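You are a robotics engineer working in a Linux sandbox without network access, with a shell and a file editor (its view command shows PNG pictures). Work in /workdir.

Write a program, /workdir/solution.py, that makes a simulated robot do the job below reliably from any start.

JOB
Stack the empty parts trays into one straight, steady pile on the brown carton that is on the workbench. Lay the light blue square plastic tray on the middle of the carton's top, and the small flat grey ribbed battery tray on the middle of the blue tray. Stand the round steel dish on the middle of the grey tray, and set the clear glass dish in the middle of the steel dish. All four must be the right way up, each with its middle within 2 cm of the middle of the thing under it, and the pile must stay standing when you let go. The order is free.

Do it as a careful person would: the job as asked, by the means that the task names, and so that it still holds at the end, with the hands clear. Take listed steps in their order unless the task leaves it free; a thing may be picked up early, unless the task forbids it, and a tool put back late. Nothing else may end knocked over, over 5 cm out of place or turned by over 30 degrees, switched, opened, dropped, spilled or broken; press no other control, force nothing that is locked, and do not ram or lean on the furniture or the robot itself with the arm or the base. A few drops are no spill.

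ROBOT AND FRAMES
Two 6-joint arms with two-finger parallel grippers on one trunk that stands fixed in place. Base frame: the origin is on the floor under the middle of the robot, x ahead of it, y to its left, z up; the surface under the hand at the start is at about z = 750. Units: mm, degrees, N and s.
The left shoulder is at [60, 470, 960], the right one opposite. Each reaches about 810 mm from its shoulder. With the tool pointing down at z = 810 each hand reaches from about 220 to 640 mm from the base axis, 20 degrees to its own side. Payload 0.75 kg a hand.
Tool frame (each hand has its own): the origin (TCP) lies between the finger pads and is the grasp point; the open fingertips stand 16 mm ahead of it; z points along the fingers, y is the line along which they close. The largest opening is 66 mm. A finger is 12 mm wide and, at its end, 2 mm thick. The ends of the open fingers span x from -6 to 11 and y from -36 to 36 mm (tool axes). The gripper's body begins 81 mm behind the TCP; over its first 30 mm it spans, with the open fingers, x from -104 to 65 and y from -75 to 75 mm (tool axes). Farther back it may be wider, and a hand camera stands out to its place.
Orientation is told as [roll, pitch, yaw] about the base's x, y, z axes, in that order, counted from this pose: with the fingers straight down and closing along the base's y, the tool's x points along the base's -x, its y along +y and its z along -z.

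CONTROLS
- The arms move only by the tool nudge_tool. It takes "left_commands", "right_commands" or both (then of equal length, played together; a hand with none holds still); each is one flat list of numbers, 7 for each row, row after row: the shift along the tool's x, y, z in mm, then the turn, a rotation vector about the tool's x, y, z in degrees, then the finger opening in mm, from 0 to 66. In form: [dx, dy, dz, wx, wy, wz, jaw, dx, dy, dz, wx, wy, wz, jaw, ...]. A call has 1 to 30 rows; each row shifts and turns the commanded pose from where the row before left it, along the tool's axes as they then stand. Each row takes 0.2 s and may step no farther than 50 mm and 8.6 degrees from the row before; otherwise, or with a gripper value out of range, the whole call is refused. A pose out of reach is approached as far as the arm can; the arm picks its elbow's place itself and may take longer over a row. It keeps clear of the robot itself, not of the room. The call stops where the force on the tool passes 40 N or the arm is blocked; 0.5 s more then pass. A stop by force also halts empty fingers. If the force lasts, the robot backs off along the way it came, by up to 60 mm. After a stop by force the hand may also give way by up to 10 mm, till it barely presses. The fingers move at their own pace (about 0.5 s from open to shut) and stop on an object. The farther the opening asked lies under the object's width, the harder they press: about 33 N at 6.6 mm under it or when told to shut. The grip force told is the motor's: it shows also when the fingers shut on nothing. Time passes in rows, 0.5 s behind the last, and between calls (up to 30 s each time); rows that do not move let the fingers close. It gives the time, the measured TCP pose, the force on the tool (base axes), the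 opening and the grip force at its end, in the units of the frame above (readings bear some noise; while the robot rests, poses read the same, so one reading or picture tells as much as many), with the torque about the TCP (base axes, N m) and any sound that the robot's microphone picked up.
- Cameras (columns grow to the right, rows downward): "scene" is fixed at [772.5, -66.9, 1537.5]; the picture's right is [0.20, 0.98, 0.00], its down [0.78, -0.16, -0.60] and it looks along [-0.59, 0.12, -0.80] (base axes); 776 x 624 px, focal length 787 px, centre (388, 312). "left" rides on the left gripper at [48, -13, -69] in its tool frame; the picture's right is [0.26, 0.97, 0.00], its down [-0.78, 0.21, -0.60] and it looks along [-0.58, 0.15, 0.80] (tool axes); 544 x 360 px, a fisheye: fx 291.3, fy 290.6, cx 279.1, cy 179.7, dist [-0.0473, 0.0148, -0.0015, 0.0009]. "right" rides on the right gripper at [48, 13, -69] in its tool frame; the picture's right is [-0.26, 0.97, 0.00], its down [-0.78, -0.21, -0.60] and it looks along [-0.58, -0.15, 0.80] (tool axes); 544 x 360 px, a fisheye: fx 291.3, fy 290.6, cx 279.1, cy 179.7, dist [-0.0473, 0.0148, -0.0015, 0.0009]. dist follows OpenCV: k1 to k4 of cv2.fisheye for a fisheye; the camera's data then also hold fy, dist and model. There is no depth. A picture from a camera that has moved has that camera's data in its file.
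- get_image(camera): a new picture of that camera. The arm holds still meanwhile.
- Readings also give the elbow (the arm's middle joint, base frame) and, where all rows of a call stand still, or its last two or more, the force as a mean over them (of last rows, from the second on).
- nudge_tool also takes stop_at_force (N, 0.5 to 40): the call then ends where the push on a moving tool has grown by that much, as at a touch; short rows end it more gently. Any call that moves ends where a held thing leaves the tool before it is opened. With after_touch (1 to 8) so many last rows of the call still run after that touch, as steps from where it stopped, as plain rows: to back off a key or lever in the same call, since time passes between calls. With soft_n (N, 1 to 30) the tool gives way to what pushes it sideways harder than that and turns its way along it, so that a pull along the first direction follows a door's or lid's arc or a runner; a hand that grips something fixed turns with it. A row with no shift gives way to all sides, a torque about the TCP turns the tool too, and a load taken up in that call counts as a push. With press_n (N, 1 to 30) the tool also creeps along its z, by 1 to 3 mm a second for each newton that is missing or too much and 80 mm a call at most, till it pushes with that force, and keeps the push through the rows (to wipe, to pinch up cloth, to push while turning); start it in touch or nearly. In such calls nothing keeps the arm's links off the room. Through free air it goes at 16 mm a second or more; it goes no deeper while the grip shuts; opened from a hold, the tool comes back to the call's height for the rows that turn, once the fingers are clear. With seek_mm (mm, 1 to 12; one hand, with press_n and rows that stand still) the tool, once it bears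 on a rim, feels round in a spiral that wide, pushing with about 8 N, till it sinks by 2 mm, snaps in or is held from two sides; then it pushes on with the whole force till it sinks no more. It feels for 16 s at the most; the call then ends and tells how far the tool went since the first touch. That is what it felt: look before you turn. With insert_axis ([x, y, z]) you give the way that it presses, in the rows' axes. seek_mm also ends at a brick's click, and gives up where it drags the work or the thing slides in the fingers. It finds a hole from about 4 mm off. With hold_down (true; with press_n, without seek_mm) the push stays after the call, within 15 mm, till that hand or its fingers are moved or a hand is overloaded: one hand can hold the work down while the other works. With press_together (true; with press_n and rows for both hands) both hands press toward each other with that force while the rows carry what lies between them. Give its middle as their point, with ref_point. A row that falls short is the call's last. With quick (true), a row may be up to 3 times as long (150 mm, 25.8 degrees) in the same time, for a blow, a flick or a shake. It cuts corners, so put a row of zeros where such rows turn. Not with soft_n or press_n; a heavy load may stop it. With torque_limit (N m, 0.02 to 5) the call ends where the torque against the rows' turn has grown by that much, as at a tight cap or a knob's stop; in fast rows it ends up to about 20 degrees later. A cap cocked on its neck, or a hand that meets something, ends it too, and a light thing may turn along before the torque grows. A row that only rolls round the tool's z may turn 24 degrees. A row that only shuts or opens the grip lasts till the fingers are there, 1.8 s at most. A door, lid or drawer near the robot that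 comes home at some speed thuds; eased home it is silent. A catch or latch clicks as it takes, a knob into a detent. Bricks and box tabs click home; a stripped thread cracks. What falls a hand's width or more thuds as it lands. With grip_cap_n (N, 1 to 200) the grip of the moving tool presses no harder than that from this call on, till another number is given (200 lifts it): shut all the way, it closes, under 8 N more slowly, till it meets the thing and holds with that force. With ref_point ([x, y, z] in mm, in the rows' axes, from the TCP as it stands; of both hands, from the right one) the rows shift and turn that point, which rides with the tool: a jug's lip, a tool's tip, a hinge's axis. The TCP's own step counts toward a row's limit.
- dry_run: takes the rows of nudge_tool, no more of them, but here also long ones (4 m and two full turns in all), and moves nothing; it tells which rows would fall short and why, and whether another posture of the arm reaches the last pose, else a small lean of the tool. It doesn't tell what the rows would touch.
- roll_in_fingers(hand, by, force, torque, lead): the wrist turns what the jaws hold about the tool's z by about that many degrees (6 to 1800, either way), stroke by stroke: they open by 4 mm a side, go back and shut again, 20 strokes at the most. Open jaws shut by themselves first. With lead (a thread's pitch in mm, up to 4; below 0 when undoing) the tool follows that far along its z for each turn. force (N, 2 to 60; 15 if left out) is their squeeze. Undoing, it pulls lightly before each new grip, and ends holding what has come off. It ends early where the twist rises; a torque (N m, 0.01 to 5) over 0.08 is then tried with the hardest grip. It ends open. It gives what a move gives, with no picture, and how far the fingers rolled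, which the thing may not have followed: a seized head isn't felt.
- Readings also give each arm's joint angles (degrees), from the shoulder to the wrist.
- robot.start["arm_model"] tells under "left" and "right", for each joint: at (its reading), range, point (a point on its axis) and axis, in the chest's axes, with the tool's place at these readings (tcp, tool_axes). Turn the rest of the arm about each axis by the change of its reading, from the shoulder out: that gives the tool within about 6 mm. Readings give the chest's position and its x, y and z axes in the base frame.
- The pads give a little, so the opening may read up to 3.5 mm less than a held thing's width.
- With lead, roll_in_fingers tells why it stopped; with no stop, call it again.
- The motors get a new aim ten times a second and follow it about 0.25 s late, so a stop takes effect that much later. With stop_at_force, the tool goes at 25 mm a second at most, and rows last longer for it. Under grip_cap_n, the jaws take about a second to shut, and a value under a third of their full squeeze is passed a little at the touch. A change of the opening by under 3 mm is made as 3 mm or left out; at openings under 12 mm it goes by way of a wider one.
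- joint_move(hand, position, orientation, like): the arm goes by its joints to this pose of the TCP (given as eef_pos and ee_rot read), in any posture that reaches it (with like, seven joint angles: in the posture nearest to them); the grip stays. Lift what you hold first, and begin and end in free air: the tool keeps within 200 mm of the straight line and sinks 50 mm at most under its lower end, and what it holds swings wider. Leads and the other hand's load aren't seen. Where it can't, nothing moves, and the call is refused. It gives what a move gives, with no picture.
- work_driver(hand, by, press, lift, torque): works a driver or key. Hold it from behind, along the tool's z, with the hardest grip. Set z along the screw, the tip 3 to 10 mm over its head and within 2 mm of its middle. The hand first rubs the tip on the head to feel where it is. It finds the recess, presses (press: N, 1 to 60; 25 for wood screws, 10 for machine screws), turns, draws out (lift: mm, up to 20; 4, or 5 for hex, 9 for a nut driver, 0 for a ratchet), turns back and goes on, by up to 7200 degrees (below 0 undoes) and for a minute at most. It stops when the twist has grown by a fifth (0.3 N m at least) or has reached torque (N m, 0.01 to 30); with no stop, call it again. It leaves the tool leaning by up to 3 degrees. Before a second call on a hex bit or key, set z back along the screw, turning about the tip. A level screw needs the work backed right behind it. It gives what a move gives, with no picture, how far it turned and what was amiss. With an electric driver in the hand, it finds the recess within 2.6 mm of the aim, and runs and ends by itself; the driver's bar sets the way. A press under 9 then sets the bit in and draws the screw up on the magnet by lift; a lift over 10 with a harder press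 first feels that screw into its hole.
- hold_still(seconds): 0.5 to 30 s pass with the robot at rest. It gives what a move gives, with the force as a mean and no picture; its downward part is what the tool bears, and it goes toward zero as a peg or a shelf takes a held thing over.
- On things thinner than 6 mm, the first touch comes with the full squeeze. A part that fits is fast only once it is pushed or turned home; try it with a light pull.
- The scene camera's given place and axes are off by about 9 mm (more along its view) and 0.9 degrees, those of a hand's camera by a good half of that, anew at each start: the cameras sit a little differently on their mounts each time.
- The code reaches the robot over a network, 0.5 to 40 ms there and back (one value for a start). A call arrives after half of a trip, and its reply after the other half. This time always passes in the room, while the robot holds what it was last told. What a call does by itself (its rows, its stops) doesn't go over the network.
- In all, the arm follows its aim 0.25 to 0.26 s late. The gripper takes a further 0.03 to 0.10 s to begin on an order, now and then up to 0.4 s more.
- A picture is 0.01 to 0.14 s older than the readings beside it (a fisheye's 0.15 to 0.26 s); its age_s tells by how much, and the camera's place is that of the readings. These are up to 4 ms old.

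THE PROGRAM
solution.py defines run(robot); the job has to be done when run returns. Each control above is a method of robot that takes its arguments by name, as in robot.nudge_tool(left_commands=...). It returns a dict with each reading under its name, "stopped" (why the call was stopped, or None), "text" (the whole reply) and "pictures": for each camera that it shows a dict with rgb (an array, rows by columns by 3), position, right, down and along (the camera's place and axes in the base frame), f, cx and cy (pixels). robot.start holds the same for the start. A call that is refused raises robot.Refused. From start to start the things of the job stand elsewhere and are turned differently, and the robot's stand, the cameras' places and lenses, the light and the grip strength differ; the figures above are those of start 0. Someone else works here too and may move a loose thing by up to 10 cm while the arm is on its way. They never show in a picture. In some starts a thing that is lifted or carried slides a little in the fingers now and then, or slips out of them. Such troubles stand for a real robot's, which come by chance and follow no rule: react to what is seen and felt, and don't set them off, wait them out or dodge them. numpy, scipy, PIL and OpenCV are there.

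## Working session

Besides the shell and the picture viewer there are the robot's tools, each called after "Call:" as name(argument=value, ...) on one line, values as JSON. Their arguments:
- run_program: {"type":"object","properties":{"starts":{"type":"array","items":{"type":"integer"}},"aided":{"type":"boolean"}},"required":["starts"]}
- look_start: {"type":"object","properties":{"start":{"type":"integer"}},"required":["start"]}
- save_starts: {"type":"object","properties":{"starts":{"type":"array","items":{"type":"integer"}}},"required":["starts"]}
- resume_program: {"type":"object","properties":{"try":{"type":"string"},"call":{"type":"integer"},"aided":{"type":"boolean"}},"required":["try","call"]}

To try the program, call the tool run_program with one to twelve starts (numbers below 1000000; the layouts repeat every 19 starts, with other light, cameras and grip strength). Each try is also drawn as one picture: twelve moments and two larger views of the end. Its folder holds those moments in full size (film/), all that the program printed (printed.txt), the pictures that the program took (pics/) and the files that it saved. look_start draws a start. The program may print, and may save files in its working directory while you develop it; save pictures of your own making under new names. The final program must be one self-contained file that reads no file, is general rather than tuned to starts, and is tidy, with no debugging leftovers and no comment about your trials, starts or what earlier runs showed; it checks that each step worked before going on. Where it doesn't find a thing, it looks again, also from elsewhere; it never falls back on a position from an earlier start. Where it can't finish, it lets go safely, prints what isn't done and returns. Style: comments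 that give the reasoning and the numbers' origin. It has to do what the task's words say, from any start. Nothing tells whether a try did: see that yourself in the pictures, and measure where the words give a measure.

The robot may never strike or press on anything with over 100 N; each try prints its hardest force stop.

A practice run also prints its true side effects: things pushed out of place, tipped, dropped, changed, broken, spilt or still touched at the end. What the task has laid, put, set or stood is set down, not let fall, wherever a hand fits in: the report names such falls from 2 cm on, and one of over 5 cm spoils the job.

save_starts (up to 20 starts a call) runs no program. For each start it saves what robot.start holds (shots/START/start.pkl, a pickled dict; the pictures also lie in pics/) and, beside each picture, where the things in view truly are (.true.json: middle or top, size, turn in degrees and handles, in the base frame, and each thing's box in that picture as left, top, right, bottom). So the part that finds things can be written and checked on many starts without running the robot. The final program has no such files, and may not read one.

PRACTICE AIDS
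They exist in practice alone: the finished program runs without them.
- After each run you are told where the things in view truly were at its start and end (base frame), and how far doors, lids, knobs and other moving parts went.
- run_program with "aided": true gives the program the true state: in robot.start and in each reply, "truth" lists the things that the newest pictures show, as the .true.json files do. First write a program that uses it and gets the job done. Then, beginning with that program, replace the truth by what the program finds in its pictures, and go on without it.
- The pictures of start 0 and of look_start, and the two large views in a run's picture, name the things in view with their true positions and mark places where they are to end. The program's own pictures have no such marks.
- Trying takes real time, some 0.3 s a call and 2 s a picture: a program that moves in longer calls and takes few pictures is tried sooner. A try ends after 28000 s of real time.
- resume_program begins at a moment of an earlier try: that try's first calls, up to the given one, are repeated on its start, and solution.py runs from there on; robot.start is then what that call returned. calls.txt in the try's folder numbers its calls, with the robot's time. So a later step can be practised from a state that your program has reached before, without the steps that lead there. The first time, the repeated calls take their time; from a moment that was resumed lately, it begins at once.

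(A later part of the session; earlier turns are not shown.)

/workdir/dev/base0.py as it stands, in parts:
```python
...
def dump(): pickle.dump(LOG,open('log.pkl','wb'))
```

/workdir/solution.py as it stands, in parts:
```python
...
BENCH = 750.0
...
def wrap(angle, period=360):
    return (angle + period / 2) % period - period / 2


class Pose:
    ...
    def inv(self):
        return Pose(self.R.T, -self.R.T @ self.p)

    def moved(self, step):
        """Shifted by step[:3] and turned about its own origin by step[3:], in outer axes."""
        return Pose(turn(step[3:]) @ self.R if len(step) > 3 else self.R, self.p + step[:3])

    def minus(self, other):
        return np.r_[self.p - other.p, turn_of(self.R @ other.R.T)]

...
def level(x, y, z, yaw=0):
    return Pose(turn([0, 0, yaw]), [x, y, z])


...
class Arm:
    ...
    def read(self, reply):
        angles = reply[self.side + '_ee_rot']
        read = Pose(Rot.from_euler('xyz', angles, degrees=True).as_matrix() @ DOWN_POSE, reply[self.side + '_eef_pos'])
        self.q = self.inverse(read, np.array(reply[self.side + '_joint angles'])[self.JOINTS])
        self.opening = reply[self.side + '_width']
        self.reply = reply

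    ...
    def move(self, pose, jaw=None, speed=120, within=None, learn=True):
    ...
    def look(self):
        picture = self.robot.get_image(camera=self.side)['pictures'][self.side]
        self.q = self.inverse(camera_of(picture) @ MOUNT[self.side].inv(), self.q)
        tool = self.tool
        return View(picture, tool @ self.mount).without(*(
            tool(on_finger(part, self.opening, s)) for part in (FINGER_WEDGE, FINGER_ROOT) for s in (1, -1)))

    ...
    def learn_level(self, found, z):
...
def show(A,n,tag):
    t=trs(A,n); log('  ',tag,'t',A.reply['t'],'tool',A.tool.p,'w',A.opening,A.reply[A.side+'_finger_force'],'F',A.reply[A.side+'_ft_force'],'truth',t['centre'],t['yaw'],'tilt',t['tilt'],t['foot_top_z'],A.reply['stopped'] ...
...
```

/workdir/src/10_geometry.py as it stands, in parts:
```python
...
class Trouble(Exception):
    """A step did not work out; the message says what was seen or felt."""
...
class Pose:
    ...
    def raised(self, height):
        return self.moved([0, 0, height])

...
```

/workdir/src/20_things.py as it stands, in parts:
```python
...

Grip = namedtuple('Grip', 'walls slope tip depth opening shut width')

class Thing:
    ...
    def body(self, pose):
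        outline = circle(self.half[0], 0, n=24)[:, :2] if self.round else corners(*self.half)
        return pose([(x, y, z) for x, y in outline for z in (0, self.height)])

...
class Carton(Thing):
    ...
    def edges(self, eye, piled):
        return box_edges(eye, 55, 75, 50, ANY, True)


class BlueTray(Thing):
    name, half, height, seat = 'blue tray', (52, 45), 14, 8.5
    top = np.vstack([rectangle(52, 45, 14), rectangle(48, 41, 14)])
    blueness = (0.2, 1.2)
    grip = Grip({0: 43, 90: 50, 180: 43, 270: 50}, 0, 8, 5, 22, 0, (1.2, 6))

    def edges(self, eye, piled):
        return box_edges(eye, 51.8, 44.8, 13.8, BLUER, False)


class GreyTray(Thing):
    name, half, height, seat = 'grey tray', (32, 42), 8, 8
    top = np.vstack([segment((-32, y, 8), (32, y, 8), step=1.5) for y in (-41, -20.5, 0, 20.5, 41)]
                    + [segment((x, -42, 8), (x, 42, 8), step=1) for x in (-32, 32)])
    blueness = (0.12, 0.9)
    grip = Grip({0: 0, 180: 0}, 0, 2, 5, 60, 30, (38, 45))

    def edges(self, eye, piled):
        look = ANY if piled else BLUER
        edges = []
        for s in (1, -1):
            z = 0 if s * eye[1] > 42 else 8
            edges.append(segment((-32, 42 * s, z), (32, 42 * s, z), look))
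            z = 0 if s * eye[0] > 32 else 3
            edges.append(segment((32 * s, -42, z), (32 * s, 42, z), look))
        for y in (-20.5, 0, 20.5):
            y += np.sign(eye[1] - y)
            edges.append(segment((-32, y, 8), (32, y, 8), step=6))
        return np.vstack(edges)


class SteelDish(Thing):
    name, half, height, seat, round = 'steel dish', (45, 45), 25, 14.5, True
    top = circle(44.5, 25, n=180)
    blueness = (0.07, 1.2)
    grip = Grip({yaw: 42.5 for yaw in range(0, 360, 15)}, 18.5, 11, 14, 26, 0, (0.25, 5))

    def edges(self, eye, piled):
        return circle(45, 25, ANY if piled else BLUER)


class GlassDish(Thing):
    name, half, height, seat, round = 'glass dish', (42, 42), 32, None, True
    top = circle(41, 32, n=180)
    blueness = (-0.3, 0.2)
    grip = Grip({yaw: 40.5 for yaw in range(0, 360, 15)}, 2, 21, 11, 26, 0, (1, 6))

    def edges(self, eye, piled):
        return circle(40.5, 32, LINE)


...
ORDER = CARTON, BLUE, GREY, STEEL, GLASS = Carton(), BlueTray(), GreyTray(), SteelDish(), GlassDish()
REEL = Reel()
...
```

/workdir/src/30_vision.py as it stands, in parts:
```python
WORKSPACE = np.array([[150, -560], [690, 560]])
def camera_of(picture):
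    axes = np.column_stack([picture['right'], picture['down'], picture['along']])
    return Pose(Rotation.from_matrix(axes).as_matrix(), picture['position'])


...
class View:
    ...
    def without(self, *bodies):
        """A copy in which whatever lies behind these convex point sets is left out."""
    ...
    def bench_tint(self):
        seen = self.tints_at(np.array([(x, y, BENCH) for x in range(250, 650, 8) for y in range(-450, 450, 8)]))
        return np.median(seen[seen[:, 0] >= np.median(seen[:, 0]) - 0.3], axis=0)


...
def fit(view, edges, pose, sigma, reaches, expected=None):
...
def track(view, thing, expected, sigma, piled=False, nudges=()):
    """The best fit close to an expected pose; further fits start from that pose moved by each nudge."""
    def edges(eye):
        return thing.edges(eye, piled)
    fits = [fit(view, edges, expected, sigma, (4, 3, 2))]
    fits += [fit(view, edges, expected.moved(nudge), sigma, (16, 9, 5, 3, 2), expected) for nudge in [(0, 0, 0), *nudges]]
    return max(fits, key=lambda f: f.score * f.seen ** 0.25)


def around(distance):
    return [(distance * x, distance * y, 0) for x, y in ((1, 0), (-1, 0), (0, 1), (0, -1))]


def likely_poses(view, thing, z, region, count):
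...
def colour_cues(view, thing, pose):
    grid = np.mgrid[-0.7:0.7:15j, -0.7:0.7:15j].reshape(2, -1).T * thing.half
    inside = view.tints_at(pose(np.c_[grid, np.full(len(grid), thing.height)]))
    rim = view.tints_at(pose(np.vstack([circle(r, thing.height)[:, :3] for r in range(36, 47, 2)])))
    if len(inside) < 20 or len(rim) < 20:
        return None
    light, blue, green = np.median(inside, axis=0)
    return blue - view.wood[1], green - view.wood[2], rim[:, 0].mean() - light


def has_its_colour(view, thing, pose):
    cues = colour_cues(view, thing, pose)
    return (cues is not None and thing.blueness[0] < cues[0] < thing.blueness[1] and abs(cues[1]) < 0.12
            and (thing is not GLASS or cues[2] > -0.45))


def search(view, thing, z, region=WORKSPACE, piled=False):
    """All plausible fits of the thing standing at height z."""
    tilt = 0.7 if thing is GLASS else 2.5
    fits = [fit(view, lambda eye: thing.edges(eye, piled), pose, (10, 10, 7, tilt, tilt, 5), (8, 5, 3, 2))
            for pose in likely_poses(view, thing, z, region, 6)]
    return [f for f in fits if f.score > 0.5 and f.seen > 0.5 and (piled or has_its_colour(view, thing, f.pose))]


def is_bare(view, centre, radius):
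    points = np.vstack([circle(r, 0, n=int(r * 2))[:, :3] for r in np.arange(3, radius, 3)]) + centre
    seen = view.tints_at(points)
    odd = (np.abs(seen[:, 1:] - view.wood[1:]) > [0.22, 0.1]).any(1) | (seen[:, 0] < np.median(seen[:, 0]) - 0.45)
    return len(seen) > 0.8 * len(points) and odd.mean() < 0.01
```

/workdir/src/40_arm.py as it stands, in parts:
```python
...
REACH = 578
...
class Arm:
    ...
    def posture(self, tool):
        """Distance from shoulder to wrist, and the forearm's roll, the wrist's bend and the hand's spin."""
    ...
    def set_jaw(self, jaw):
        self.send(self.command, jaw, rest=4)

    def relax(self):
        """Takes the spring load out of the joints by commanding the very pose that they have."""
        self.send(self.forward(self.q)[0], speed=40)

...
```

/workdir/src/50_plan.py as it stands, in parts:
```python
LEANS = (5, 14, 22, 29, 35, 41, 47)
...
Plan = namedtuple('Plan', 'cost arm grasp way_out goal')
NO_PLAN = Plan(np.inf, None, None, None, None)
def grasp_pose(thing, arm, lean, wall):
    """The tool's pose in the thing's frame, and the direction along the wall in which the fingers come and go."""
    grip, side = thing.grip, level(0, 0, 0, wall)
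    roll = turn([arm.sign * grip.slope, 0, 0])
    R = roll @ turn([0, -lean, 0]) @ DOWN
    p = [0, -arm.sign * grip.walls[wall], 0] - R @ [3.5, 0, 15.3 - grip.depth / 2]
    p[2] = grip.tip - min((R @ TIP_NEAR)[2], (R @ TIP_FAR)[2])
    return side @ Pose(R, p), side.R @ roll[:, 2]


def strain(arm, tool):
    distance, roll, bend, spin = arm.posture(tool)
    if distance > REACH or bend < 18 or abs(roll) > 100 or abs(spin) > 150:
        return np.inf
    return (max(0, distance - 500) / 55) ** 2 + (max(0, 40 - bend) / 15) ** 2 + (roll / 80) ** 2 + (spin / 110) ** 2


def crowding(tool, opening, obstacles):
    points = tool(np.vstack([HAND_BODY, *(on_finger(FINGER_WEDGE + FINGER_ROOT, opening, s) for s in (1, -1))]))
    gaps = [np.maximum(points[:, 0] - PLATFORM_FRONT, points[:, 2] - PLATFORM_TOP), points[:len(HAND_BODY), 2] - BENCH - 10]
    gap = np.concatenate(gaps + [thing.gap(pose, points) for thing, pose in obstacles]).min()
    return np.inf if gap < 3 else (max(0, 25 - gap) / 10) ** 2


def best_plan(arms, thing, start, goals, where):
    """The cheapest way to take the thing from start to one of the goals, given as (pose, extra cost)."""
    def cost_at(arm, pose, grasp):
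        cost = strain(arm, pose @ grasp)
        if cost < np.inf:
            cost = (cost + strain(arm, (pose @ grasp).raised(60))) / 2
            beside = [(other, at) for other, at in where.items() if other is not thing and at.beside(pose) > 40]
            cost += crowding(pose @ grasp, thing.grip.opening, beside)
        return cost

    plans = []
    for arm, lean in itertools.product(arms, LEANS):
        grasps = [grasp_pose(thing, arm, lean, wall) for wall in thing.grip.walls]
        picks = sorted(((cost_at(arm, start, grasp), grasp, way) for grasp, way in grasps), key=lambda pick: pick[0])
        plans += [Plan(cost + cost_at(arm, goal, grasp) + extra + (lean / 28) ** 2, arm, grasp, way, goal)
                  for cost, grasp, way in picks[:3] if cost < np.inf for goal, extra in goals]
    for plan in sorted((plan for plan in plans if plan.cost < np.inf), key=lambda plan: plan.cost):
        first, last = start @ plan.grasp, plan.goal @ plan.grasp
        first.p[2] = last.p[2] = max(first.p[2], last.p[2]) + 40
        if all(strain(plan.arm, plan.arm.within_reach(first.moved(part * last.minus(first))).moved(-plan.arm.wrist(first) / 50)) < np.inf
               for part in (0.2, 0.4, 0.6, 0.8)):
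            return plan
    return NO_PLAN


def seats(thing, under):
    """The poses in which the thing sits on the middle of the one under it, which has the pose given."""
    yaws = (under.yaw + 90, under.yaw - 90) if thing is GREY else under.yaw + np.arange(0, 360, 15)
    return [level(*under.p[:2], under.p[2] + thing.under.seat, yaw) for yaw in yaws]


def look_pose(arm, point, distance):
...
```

```bash
cd /workdir; python3 - <<'EOF'
s=open('src/20_things.py').read()
s=s.replace("'walls slope tip depth opening shut width'","'walls back slope tip depth opening shut width'")
s=s.replace("270: 50}, 0, 8, 5,","270: 50}, 0, 0, 8, 5,").replace("{0: 0, 180: 0}, 0, 2,","{0: 0, 180: 0}, 15, 0, 2,").replace("15)}, 18.5,","15)}, 0, 18.5,").replace("15)}, 2, 21","15)}, 0, 2, 21")
open('src/20_things.py','w').write(s)
s=open('src/50_plan.py').read()
s=s.replace("p = [0, -arm.sign","p = [-grip.back, -arm.sign")
a=s.index("def best_plan"); b=s.index("def seats")
s=s[:a]+'''def grasp_cost(arm, thing, pose, grasp, where):
    cost = strain(arm, pose @ grasp)
    if cost == np.inf:
        return cost
    beside = [(other, at) for other, at in where.items() if other is not thing and at.beside(pose) > 40]
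    return (cost + strain(arm, (pose @ grasp).raised(50))) / 2 + crowding(pose @ grasp, thing.grip.opening, beside)


def easy_way(arm, first, last):
    """Whether the straight way between two tool poses keeps the wrist bent and its joints in range."""
    height = max(first.p[2], last.p[2]) + 40
    first, last = (tool.raised(height - tool.p[2]) for tool in (first, last))
    return all(wrist_is_free(*arm.posture(first.moved(part * last.minus(first)))[1:]) for part in (0.2, 0.4, 0.6, 0.8))


def best_plan(arms, thing, start, goals, where):
    """The cheapest way to take the thing from start to one of the goals, given as (pose, extra cost)."""
    plans = []
    for arm, lean in itertools.product(arms, LEANS):
        picks = [(grasp_cost(arm, thing, start, grasp, where), grasp, way_out)
                 for grasp, way_out in (grasp_pose(thing, arm, lean, wall) for wall in thing.grip.walls)]
        plans += [Plan(cost + grasp_cost(arm, thing, goal, grasp, where) + extra + (lean / 28) ** 2,
                       arm, grasp, way_out, goal)
                  for cost, grasp, way_out in sorted(picks, key=lambda pick: pick[0])[:3] if cost < np.inf
                  for goal, extra in goals]
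    for plan in sorted(plans, key=lambda plan: plan.cost):
        if plan.cost < np.inf and easy_way(plan.arm, start @ plan.grasp, plan.goal @ plan.grasp):
            return plan
    return NO_PLAN


'''+s[b:]
s=s.replace('''def strain(arm, tool):''','''def wrist_is_free(roll, bend, spin):
    return abs(roll) < 100 and bend > 18 and abs(spin) < 150


def strain(arm, tool):''').replace("if distance > REACH or bend < 18 or abs(roll) > 100 or abs(spin) > 150:","if distance > REACH or not wrist_is_free(roll, bend, spin):")
open('src/50_plan.py','w').write(s)
s=open('src/30_vision.py').read()
a=s.index("def search("); b=s.index("def is_bare")
s=s[:a]+'''def search(view, thing, z, region=WORKSPACE, piled=False, load=()):
    """All plausible fits of the thing standing at height z; load is what stands on it, in its own frame."""
    tilt = 0.7 if thing is GLASS else 2.5
    for pose in likely_poses(view, thing, z, region, 6):
        rest = view.without(*(pose(body) for body in load))
        found = fit(rest, lambda eye: thing.edges(eye, piled), pose, (10, 10, 7, tilt, tilt, 5), (8, 5, 3, 2))
        if found.score > 0.5 and found.seen > 0.4 and (piled or has_its_colour(rest, thing, found.pose)):
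            yield found


def quality(found):
    return found.score * found.seen ** 0.35


'''+s[b:]
s=s.replace("return max(fits, key=lambda f: f.score * f.seen ** 0.25)","return max(fits, key=quality)").replace("np.mgrid[-0.7:0.7:15j, -0.7:0.7:15j].reshape(2, -1).T * thing.half","np.mgrid[-1:1:19j, -1:1:19j].reshape(2, -1).T * thing.half * (0.6 if thing.round else 0.9)")
s=s.replace("    if len(inside) < 20 or len(rim) < 20:\n        return None","    if len(inside) < 15:\n        return None").replace("rim[:, 0].mean() - light","rim[:, 0].mean() - light if len(rim) else 0")
open('src/30_vision.py','w').write(s)
EOF
cat > src/60_job.py <<'EOF'
TRIES = 7
LEVEL_SIGMA = (10, 10, 4, 1.5, 1.5, 4)


class Job:
    def __init__(self, robot):
        self.robot = robot
        self.arms = [Arm(robot, side) for side in ('left', 'right')]
        self.where = {}
        self.pile = [CARTON]
        self.handled = set()
        self.unconfirmed = set()
        self.mirages = []
        self.scene_shift = None
        self.held = None
        self.tries = dict.fromkeys(ORDER, 0)

    # Moving about.

    def skyline(self):
        return max([BENCH + 54] + [pose.p[2] + thing.height for thing, pose in self.where.items()
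                                   if not (self.held and thing is self.held.thing)])

    def travel(self, arm, pose, jaw=None):
        hang = arm.tool.p[2] - self.held.thing.body(arm.tool @ self.held.pose)[:, 2].min() if self.held else 20
        height = max(self.skyline() + hang + 30, min(arm.tool.p[2], pose.p[2]))
        speed = 110 if self.held else 200
        if arm.tool.beside(pose) > 25 or np.abs(pose.minus(arm.tool)[3:]).max() > 15:
            if arm.tool.p[2] < height - 5:
                arm.move(arm.tool.raised(height - arm.tool.p[2]), speed=80)
            if pose.p[2] < height - 5:
                arm.move(pose.raised(height - pose.p[2]), jaw, speed)
                speed = 80
        arm.move(pose, jaw, speed)

    def park(self, arm):
        pose = Pose(DOWN, [310, 400 * arm.sign, 960])
        if arm.tool.beside(pose) > 30:
            self.travel(arm, pose, 66)

    def look_at(self, arm, point, distance):
        self.park(next(other for other in self.arms if other is not arm))
        self.travel(arm, look_pose(arm, np.array(point, float), distance), 66)
        return arm.look()

    # Finding things.

    def scene(self):
        picture = self.robot.get_image(camera='scene')['pictures']['scene']
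        view = View(picture, camera_of(picture).moved(self.scene_shift if self.scene_shift is not None else (0, 0, 0)))
        view.wood = view.bench_tint()
        return view

    def load(self):
        """The bodies of the things piled on the carton, in the carton's frame."""
        return [layer.body(self.where[CARTON].inv() @ self.where[layer]) for layer in self.pile[1:]]

    def sightings(self, view, thing):
        """(fit, height of its support) for everything in the picture that may be this thing, best first."""
        places = [(BENCH, WORKSPACE, False)]
        if thing is BLUE:
            places.append((BENCH + REEL.height, WORKSPACE, False))
        if thing in self.handled:
            for layer in self.pile:
                at = self.where[layer].p
                places.append((at[2] + layer.seat, at[:2] + np.outer([-1, 1], [layer.radius] * 2), layer is not CARTON))
        load = self.load() if thing is CARTON else ()
        found = [(f, z) for z, region, piled in places for f in search(view, thing, z, region, piled, load)]
        return sorted(found, key=lambda sighting: -quality(sighting[0]))

    def note(self, thing, pose):
        if thing is CARTON and CARTON in self.where:
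            before = self.where[CARTON]
            pose = level(*pose.p, before.yaw + wrap(pose.yaw - before.yaw, 180))
            for layer in self.pile[1:]:
                self.where[layer] = pose @ before.inv() @ self.where[layer]
        if thing is BLUE and thing not in self.handled and pose.p[2] > BENCH + 30:
            self.where[REEL] = level(*pose.p[:2], BENCH)
        self.where[thing] = pose

    def survey(self, view, things, from_scene):
        """Notes roughly where these things are, and returns those that the picture does not show."""
        missing = []
        for thing in things:
            found = [(f, z) for f, z in self.sightings(view, thing)
                     if not (from_scene and any(t is thing and f.pose.beside(at) < 25 for t, at in self.mirages))]
            if found:
                self.note(thing, level(*found[0][0].pose.p[:2], found[0][1], found[0][0].pose.yaw))
            else:
                missing.append(thing)
        return missing

    def find(self, things):
        for arm in self.arms:
            self.park(arm)
        things = self.survey(self.scene(), things, True)
        left, right = self.arms
        for arm, x, y in ((left, 330, 160), (right, 330, -160), (left, 380, 340), (right, 380, -340),
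                          (left, 480, 80), (right, 480, -80), (left, 300, 0), (right, 300, 0)):
            if things:
                things = self.survey(self.look_at(arm, (x, y, BENCH), 320), things, False)
        self.lost = set(things)

    def inspect(self, arm, thing):
        """Measures the thing with the hand's camera from close by, and returns that view."""
        for _ in range(3):
            before = self.where[thing]
            top = before.p + [0, 0, thing.height]
            view = self.look_at(arm, top, 150 + 1.25 * thing.radius)
            found = self.sightings(view, thing)
            if not found:
                self.mirages.append((thing, before))
                self.lost.add(thing)
                raise Trouble(f'the {thing} is not where it was last seen')
            found, z = found[0]
            pose = level(*found.pose.p[:2], z) if thing is GLASS else arm.learn_level(view, found, z)
            self.note(thing, pose)
            if self.scene_shift is None and pose.beside(before) < 50:
                self.scene_shift = np.r_[(pose.p - before.p)[:2], 0]
                for other in set(self.where) - {thing} - self.handled:
                    self.where[other] = self.where[other].moved(self.scene_shift)
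            if pose.beside(before) < 45:
                return view
        raise Trouble(f'the {thing} is seen at a different place each time')

    def inspect_pile(self, arm):
        """Measures every layer that shows, and takes the top one off the list unless it sits well."""
        view = self.inspect(arm, CARTON)
        for i, layer in enumerate(self.pile[1:], 1):
            rest = view.without(*(upper.body(self.where[upper]) for upper in self.pile[i + 1:]))
            found = track(rest, layer, self.where[layer], (8, 8, 3, 3, 3, 5), True, around(8))
            if layer is self.pile[-1]:
                self.judge(layer, found)
            elif found.score > 0.6 and found.seen > 0.35 and layer is not GREY:
                self.where[layer] = level(*found.pose.p[:2], self.where[layer].p[2], found.pose.yaw)

    def judge(self, thing, found):
        under = self.where[thing.under]
        z = under.p[2] + thing.under.seat
        slack = 1 if self.tries[thing] < 3 else 1.6
        off, high, tilt = found.pose.beside(under), found.pose.p[2] - z, found.pose.tilt
        if found.score > 0.5 and off < 10 * slack and abs(high) < 5 * slack and tilt < (8 if thing is GLASS else 4) * slack:
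            self.where[thing] = level(*found.pose.p[:2], z, found.pose.yaw)
            return
        self.pile.pop()
        raise Trouble(f'the {thing} does not sit well on the {thing.under}')

    # Planning.

    def seat_goals(self, thing):
        goals = seats(thing, self.where[thing.under])
        if thing is not BLUE or GREY not in self.where:
            return [(goal, 0) for goal in goals]
        onward = [best_plan(self.arms, GREY, self.where[GREY], [(seat, 0) for seat in seats(GREY, goal)], self.where).cost
                  for goal in goals[:12]]
        return [(goal, min(cost, 9) + 0.3 * (i % 6 > 0)) for i, (goal, cost) in enumerate(zip(goals, 2 * onward))]

    def free_spots(self, thing, near):
        view = self.scene()
        spots = [np.array([x, y, BENCH]) for x in range(250, 560, 20) for y in range(-400, 401, 20)]
        taken = []
        for spot in sorted(spots, key=lambda spot: np.linalg.norm(spot[:2] - near)):
            if (all(np.linalg.norm(spot - other) > 50 for other in taken)
                    and all(other.gap(at.raised(BENCH - at.p[2]), [spot])[0] > thing.radius + 25
                            for other, at in self.where.items() if other is not thing)
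                    and is_bare(view, spot, thing.radius + 15)):
                taken.append(spot)
                yield spot

    def plan(self, thing):
        """Straight to the pile where that is comfortable, else first to a free spot from which it is."""
        start, goals = self.where[thing], self.seat_goals(thing)
        direct = best_plan(self.arms, thing, start, goals, self.where)
        if direct.cost - min(extra for _, extra in goals) < 6.5:
            return direct
        stops = []
        for spot in itertools.islice(self.free_spots(thing, (330, 0)), 4):
            for yaw in range(0, 180, 180 if thing.round else 30):
                onward = best_plan(self.arms, thing, level(*spot, yaw), goals, self.where).cost
                if onward < direct.cost - 2:
                    stops += [(level(*spot, yaw + more), onward) for more in range(0, 360, 30 if thing.round else 180)]
        relay = best_plan(self.arms, thing, start, stops, self.where)
        if relay.cost == direct.cost == np.inf:
            raise Trouble(f'neither arm can take the {thing} to the pile')
        return relay if relay.cost < direct.cost + 2 else direct

    # Handling.

    def pick(self, plan, thing):
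        arm, grip = plan.arm, thing.grip
        piled = self.where[thing].p[2] > BENCH + 52

        def above(gap):
            pose = self.where[thing]
            return (pose @ plan.grasp).moved(pose.R @ plan.way_out * (grip.depth + gap))

        self.travel(arm, above(18), grip.opening)
        for gap in (18, 5, 5, 5):
            if gap < 18:
                arm.move(above(gap), speed=40, within=1.5)
            view, pose = arm.look(), self.where[thing]
            tilt = 0.5 if thing is GLASS else 1.5
            found = track(view, thing, pose, (10, 10, 4, tilt, tilt, 4), piled, around(8))
            if found.score < 0.5 or found.pose.beside(pose) > 22:
                raise Trouble(f'the {thing} is no longer under the hand')
            if pose.tilt > 1:
                self.where[thing] = found.pose
            else:
                self.where[thing] = (level(*found.pose.p[:2], pose.p[2], pose.yaw) if thing is GLASS
                                     else arm.learn_level(view, found, pose.p[2]))
            if gap == 5 and arm.tool.beside(above(gap)) < 3:
                break
        goal = above(-grip.depth - 1)
        arm.move(goal, speed=30, touching=True)
        if arm.tool.p[2] > goal.p[2] + 2 + grip.depth / 3:
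            raise Trouble(f'the fingers did not get down beside the wall of the {thing}')
        arm.set_jaw(grip.shut)
        self.handled.add(thing)
        self.held = Hold(arm, thing, arm.tool.inv() @ self.where[thing], plan.grasp.R.T @ plan.way_out)
        if not grip.width[0] < arm.opening < grip.width[1] and thing is not STEEL:
            self.let_go()
            raise Trouble(f'the fingers shut to {arm.opening:.1f} mm, which is not the {thing}')
        arm.move(arm.tool.raised(22), speed=40)
        self.check_hold()

    def check_hold(self):
        """Measures how the thing sits in the fingers now, and returns the view."""
        arm, thing = self.held.arm, self.held.thing
        view, tool = arm.look(), arm.tool
        expected, sigma = tool @ self.held.pose, (4, 4, 4, 4, 4, 4)
        found = track(view, thing, expected, sigma, True)
        if found.score < 0.6:
            slides = [tool @ level(0, 0, 0).moved((x, 0, z, 0, angle, 0)) @ self.held.pose
                      for x, z, angle in itertools.product((-6, 0, 6), (0, 6), (-14, 0, 14))]
            found = max([found] + [track(view, thing, pose, sigma, True) for pose in slides], key=quality)
        if found.score < 0.42:
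            raise Trouble(f'the {thing} is not seen in the fingers')
        self.held = self.held._replace(pose=tool.inv() @ found.pose)
        return view

    def over(self, goal, height):
        """The tool's pose that has the held thing level at that height over its goal."""
        return goal.raised(height) @ self.held.pose.inv()

    def choose_goal(self, goals):
        arm, thing = self.held.arm, self.held.thing
        cost, goal = min(((grasp_cost(arm, thing, goal, self.held.pose.inv(), self.where) + extra, goal)
                          for goal, extra in goals if easy_way(arm, arm.tool, self.over(goal, 0))),
                         key=lambda option: option[0], default=(np.inf, None))
        if cost == np.inf:
            raise Trouble(f'the {thing} cannot be set down there as it is held')
        return goal

    def sight_pile(self, view, goal):
        """The goal as this picture places the pile, or None if the pile is not seen where it was."""
        arm, thing = self.held.arm, self.held.thing
        mark = BLUE if thing is STEEL else thing.under
        covers = [] if thing is GLASS else [thing.body(arm.tool @ self.held.pose)]
        covers += [layer.body(self.where[layer]) for layer in self.pile[self.pile.index(mark) + 1:]]
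        before = self.where[mark]
        found = track(view.without(*covers), mark, before, (6, 6, 2, 1, 1, 2), True, around(7))
        if found.score < 0.5:
            return None
        change = level(*found.pose.p[:2], before.p[2], found.pose.yaw) @ before.inv()
        for layer in self.pile:
            self.where[layer] = change @ self.where[layer]
        return change @ goal

    def line_up(self, goal):
        """Brings the held thing to just over its seat; returns the corrected goal, or None if the pile has gone."""
        arm, thing = self.held.arm, self.held.thing
        rim = thing.under.height - thing.under.seat
        self.travel(arm, self.over(goal, rim + 35))
        for gap in (35, 16, 6, 6, 6, 6):
            if gap < 35:
                arm.move(self.over(goal, rim + gap), speed=40, within=1.2)
            goal = self.sight_pile(self.check_hold(), goal)
            if goal is None:
                return None
            error = (arm.tool @ self.held.pose).minus(goal)
            if gap == 6 and np.hypot(*error[:2]) < (1.8 if rim else 4) and np.abs(error[3:]).max() < 3:
                break
        return goal

    def lower(self, goal):
        """Lowers the held thing till it stands; tells whether it has got down to the goal's height."""
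        arm = self.held.arm
        for _ in range(3):
            aim = self.over(goal, -3)
            arm.move(aim, speed=30, touching=True)
            self.check_hold()
            if (arm.tool @ self.held.pose).p[2] < goal.p[2] + 3:
                return True
            if arm.tool.p[2] > aim.p[2] + 4:
                return False
        return False

    def let_go(self):
        (arm, thing, pose, way_out), self.held = self.held, None
        self.where[thing] = arm.tool @ pose
        arm.relax()
        arm.set_jaw(thing.grip.opening - 4)
        arm.move(arm.tool.moved(arm.tool.R @ way_out * (thing.grip.depth + 20)), speed=40)

    def stack(self, goal):
        arm, thing = self.held.arm, self.held.thing
        came_from = arm.tool
        for _ in range(4):
            lined_up = self.line_up(goal)
            if lined_up is None:
                self.travel(arm, came_from.raised(self.skyline() + 70 - came_from.p[2]))
                if self.survey(self.scene(), [CARTON], False):
                    raise Trouble('the pile is not seen')
                goal = self.choose_goal(self.seat_goals(thing))
            elif self.lower(lined_up):
                self.let_go()
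                self.pile.append(thing)
                return
            else:
                goal = lined_up
        raise Trouble(f'the {thing} does not go down onto its seat')

    def put_on_bench(self, goal):
        arm = self.held.arm
        self.travel(arm, self.over(goal, 20))
        self.check_hold()
        self.lower(goal)
        self.let_go()

    def add(self, thing):
        if self.lost & {CARTON, thing}:
            self.find([t for t in ORDER if t in self.lost])
            if self.lost & {CARTON, thing}:
                raise Trouble(f'the {CARTON if CARTON in self.lost else thing} is nowhere to be seen')
        arm = self.plan(thing).arm
        self.inspect_pile(arm)
        self.inspect(arm, thing)
        plan = self.plan(thing)
        if plan.arm is not arm:
            arm = plan.arm
            self.inspect_pile(arm)
            self.inspect(arm, thing)
        self.pick(plan, thing)
        if plan.goal.p[2] == BENCH:
            self.put_on_bench(plan.goal)
        else:
            self.stack(plan.goal)
            self.inspect_pile(arm)

    def recover(self):
        if self.held:
            arm, thing = self.held.arm, self.held.thing
            if arm.opening < thing.grip.width[0]:
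                self.held = None
                self.lost.add(thing)
            else:
                spots = itertools.islice(self.free_spots(thing, self.where[thing].p[:2]), 6)
                self.put_on_bench(self.choose_goal([(level(*spot, yaw), 0) for spot in spots for yaw in range(0, 360, 30)]))

    def run(self):
        self.lost = set(ORDER)
        while len(self.pile) < len(ORDER):
            thing = ORDER[len(self.pile)]
            self.tries[thing] += 1
            if self.tries[thing] > TRIES:
                break
            try:
                self.recover()
                self.add(thing)
            except Trouble as trouble:
                print(f'Trouble: {trouble}.')
        for arm in self.arms:
            self.park(arm)
        for thing in ORDER[len(self.pile):]:
            print(f'Not done: the {thing} is not on the {thing.under}.')


Hold = namedtuple('Hold', 'arm thing pose way_out')


def run(robot):
    Job(robot).run()
EOF
cat > dev/trace.py <<'EOF'


# ---- development trace ----
import pickle, time, traceback
np.set_printoptions(precision=1, suppress=True, linewidth=200)
_LOG = open('log.txt', 'w'); _S = {'truth': None, 't': 0, 'n': 0, 'job': None, 'views': []}
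_NAME = {BLUE: 'board holder', GREY: 'battery tray', STEEL: 'steel parts dish', GLASS: 'glass dish', CARTON: 'sensor board carton'}
def _log(*a): print('%5.0f #%d' % (_S['t'], _S['n']), *a, file=_LOG, flush=True)
def _true(thing):
    for t in _S['truth'] or []:
        if t['name'] == _NAME.get(thing): return t
def _vs(thing, pose):
    t = _true(thing)
    if not t: return 'at %s y%.0f t%.1f' % (pose.p, pose.yaw, pose.tilt)
    return 'err %s yaw %.0f tilt %.1f/%d' % (pose([0, 0, thing.height / 2]) - t['centre'], 0 if thing.round else wrap(pose.yaw - t['yaw'], 180), pose.tilt, t['tilt'])
class _Spy:
    def __init__(s, r): s.r = r; s.start = r.start; s.Refused = r.Refused
    def __getattr__(s, k):
        f = getattr(s.r, k)
        def g(**kw):
            o = f(**kw); _S['n'] += 1
            _S['truth'] = o.get('truth', _S['truth']); _S['t'] = o.get('t', _S['t'])
            if k == 'nudge_tool':
                _S['reply'] = o
                if o['stopped']: _log('STOPPED', o['stopped'], o['text'][:600])
                side = 'left' if 'left_commands' in kw else 'right'
                if np.linalg.norm(o[side + '_ft_force']) > 33: _log('   force', o[side + '_ft_force'])
            return o
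        return g
def _wrap(cls, name, before=None, after=None):
    f = getattr(cls, name)
    def g(self, *a, **k):
        if before: before(self, *a, **k)
        o = f(self, *a, **k)
        if after: after(self, o, *a, **k)
        return o
    setattr(cls, name, g)
_track = track
def track(view, thing, expected, sigma, piled=False, nudges=()):
    o = _track(view, thing, expected, sigma, piled, nudges)
    _log('   track', thing, '%.2f %.2f' % (o.score, o.seen), o.pose.minus(expected), _vs(thing, o.pose))
    _S['views'].append((_S['n'], thing.name, (view.camera.R, view.camera.p), (expected.R, expected.p), (o.pose.R, o.pose.p), np.packbits(view.hidden), piled, sigma, _true(thing)))
    return o
def _sight(self, o, view, thing):
    _log('   sight', thing, ' | '.join('%.2f %.2f z%d %s' % (f.score, f.seen, z, _vs(thing, f.pose)) + ' c%s' % np.array2string(np.array(colour_cues(view, thing, f.pose) or 0), precision=2) for f, z in o[:2]))
    _S['views'].append((_S['n'], thing.name, (view.camera.R, view.camera.p), None, None, np.packbits(view.hidden), view.wood, None, _true(thing)))
_wrap(Job, 'sightings', after=_sight)
def _plan(self, p, thing):
    a, b = p.arm.posture(self.where[thing] @ p.grasp), p.arm.posture(p.goal @ p.grasp)
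    _log('PLAN', thing, p.arm.side, '%.1f' % p.cost, 'lean %.0f' % np.degrees(np.arctan2(abs(p.grasp.R[2, 0]), abs(p.grasp.R[2, 2]))), np.round(a), np.round(b), 'goal', p.goal.p, '%.0f' % p.goal.yaw)
_wrap(Job, 'plan', after=_plan)
for _n in ('pick', 'line_up', 'lower', 'let_go', 'inspect_pile', 'find', 'put_on_bench'):
    _wrap(Job, _n, before=(lambda n: lambda self, *a: _log(n))(_n))
def _state(self, o, *a):
    out = []
    for th in self.pile:
        t = _true(th)
        if t: out.append('%s %s t%d' % (th.name[:5], np.array(t['centre']) - [0, 0, th.height / 2], t['tilt']))
    _log('PILE', *out)
_wrap(Job, 'inspect_pile', after=_state)
_wrap(Arm, 'set_jaw', after=lambda self, o, jaw: _log('   jaw', jaw, self.opening, _S['reply'][self.side + '_finger_force'], 'bias', self.bias))
def _moved(self, o, pose, jaw=None, speed=120, within=None, touching=False):
    e = self.tool.minus(pose)
    if touching or (within and np.linalg.norm(e[:3]) > 2) or np.linalg.norm(e[:3]) > 9: _log('   move', 'touch' if touching else '', e)
_wrap(Arm, 'move', after=_moved)
_print = print
def print(*a, **k):
    if 'file' not in k: _log('PRINT', *a)
    _print(*a, **k)
def run(robot):
    t0 = time.process_time()
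    try: Job(_Spy(robot)).run()
    except Exception: _log(traceback.format_exc()); raise
    finally: _log('cpu %.0f' % (time.process_time() - t0)); pickle.dump((_S['views'], {k: {a: b for a, b in v.items() if a != 'rgb'} for k, v in robot.start['pictures'].items()}), open('views.pkl', 'wb'))
EOF
cat > dev/build.sh <<'EOF'
#!/bin/sh
cd /workdir; if [ "$1" = final ]; then cat src/*.py > solution.py; else cat src/*.py dev/trace.py > solution.py; fi; python3 -m py_compile solution.py && wc -l solution.py
EOF
chmod +x dev/build.sh; dev/build.sh
```

```text
1095 solution.py
```

Call:
run_program(starts=[0], aided=true)

```text
start 0: the program ran to its end; ended at 308 s after 209 calls; force stops 0; side effects: none; picture: runs/010_start0/film.png
truly, at the start (base frame, mm): board holder middle [400.0, 270.0, 797.0], turned 180.0 degrees; sensor board carton middle [420.0, 50.0, 775.0], turned 180.0 degrees; battery tray middle [298.0, -72.0, 754.0], turned 180.0 degrees; steel parts dish middle [381.0, -229.0, 763.0], turned 95.0 degrees; glass dish middle [296.0, 124.0, 766.0], turned 165.0 degrees; wire reel middle [400.0, 270.0, 770.0], turned 180.0 degrees; solder wire dispenser middle [486.0, -128.0, 758.0], turned 2.0 degrees; sensor board middle [570.0, -130.0, 756.0], turned -96.0 degrees; cross screwdriver middle [590.0, 185.0, 765.0], turned -175.0 degrees; controller board middle [570.0, 0.0, 758.0], turned -83.0 degrees; fume extractor switch middle [703.0, -163.0, 883.0], turned to -12.0 degrees (shut -12.0, open 12.0); soldering iron middle [677.0, -240.0, 794.0], turned -90.0 degrees; soldering iron cord middle [571.0, -338.0, 757.0]; antistatic brush middle [672.0, 110.0, 756.0], turned -172.0 degrees; extractor rotor middle [728.0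, -120.0, 815.0], turned to 0.0 degrees (shut 0.0, open 360.0); fume extractor middle [735.0, -120.0, 824.0], turned -90.0 degrees
truly, at the end (base frame, mm): board holder middle [422.0, 52.0, 807.0], turned 135.0 degrees; sensor board carton middle [420.0, 50.0, 775.0], turned 180.0 degrees; battery tray middle [290.0, 9.0, 754.0], turned 179.0 degrees; steel parts dish middle [381.0, -229.0, 763.0], turned 95.0 degrees; glass dish middle [296.0, 124.0, 766.0], turned 165.0 degrees; wire reel middle [400.0, 270.0, 770.0], turned 179.0 degrees; cartridge fuse middle [495.0, -500.0, 753.0], turned -11.0 degrees; cartridge fuse middle [495.0, -550.0, 753.0], turned -11.0 degrees; magnifying glass middle [570.0, 500.0, 759.0], turned -160.0 degrees; soldering iron cord middle [571.0, -338.0, 757.0]; rechargeable battery middle [600.0, -440.0, 757.0], turned 180.0 degrees; usb stick middle [538.0, -591.0, 754.0], turned -110.0 degrees; solder wire dispenser middle [486.0, -128.0, 758.0], turned 2.0 degrees; leather desk pad middle [374.0, -738.0, 751.0], turned -179.0 degrees; rechargeable battery middle [600.0, -600.0, 757.0], turned 180.0 degrees; rechargeable battery middle [580.0, -630.0, 757.0], turned 180.0 degrees
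truly, parts that move: fume extractor switch turns from -12 (shut) to 12 (open) degrees: -12 at the start, -12 to -12 on the way, -12 at the end; extractor rotor turns from 0 (shut) to 360 (open) degrees: 0 at the start, 0 to 0 on the way, 0 at the end; temperature knob turns from 0 (shut) to 240 (open) degrees: 0 at the start, 0 to 0 on the way, 0 at the end
Trouble: the fingers did not get down beside the wall of the blue tray.
Trouble: the fingers did not get down beside the wall of the blue tray.
Trouble: the fingers did not get down beside the wall of the blue tray.
Trouble: the fingers did not get down beside the wall of the blue tray.
Trouble: the fingers did not get down beside the wall of the blue tray.
Trouble: the fingers did not get down beside the wall of the blue tray.
Trouble: the carton is not where it was last seen.
Trouble: the grey tray is no longer under the hand.
Trouble: the fingers did not get down beside the wall of the grey tray.
Trouble: the carton is not where it was last seen.
Trouble: the fingers did not get down beside the wall of the grey tray.
Trouble: the carton is not where it was last seen.
Trouble: the carton is not where it was last seen.
Not done: the grey tray is not on the blue tray.
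Not done: the steel dish is not on the grey tray.
Not done: the glass dish is not on the steel dish.
```

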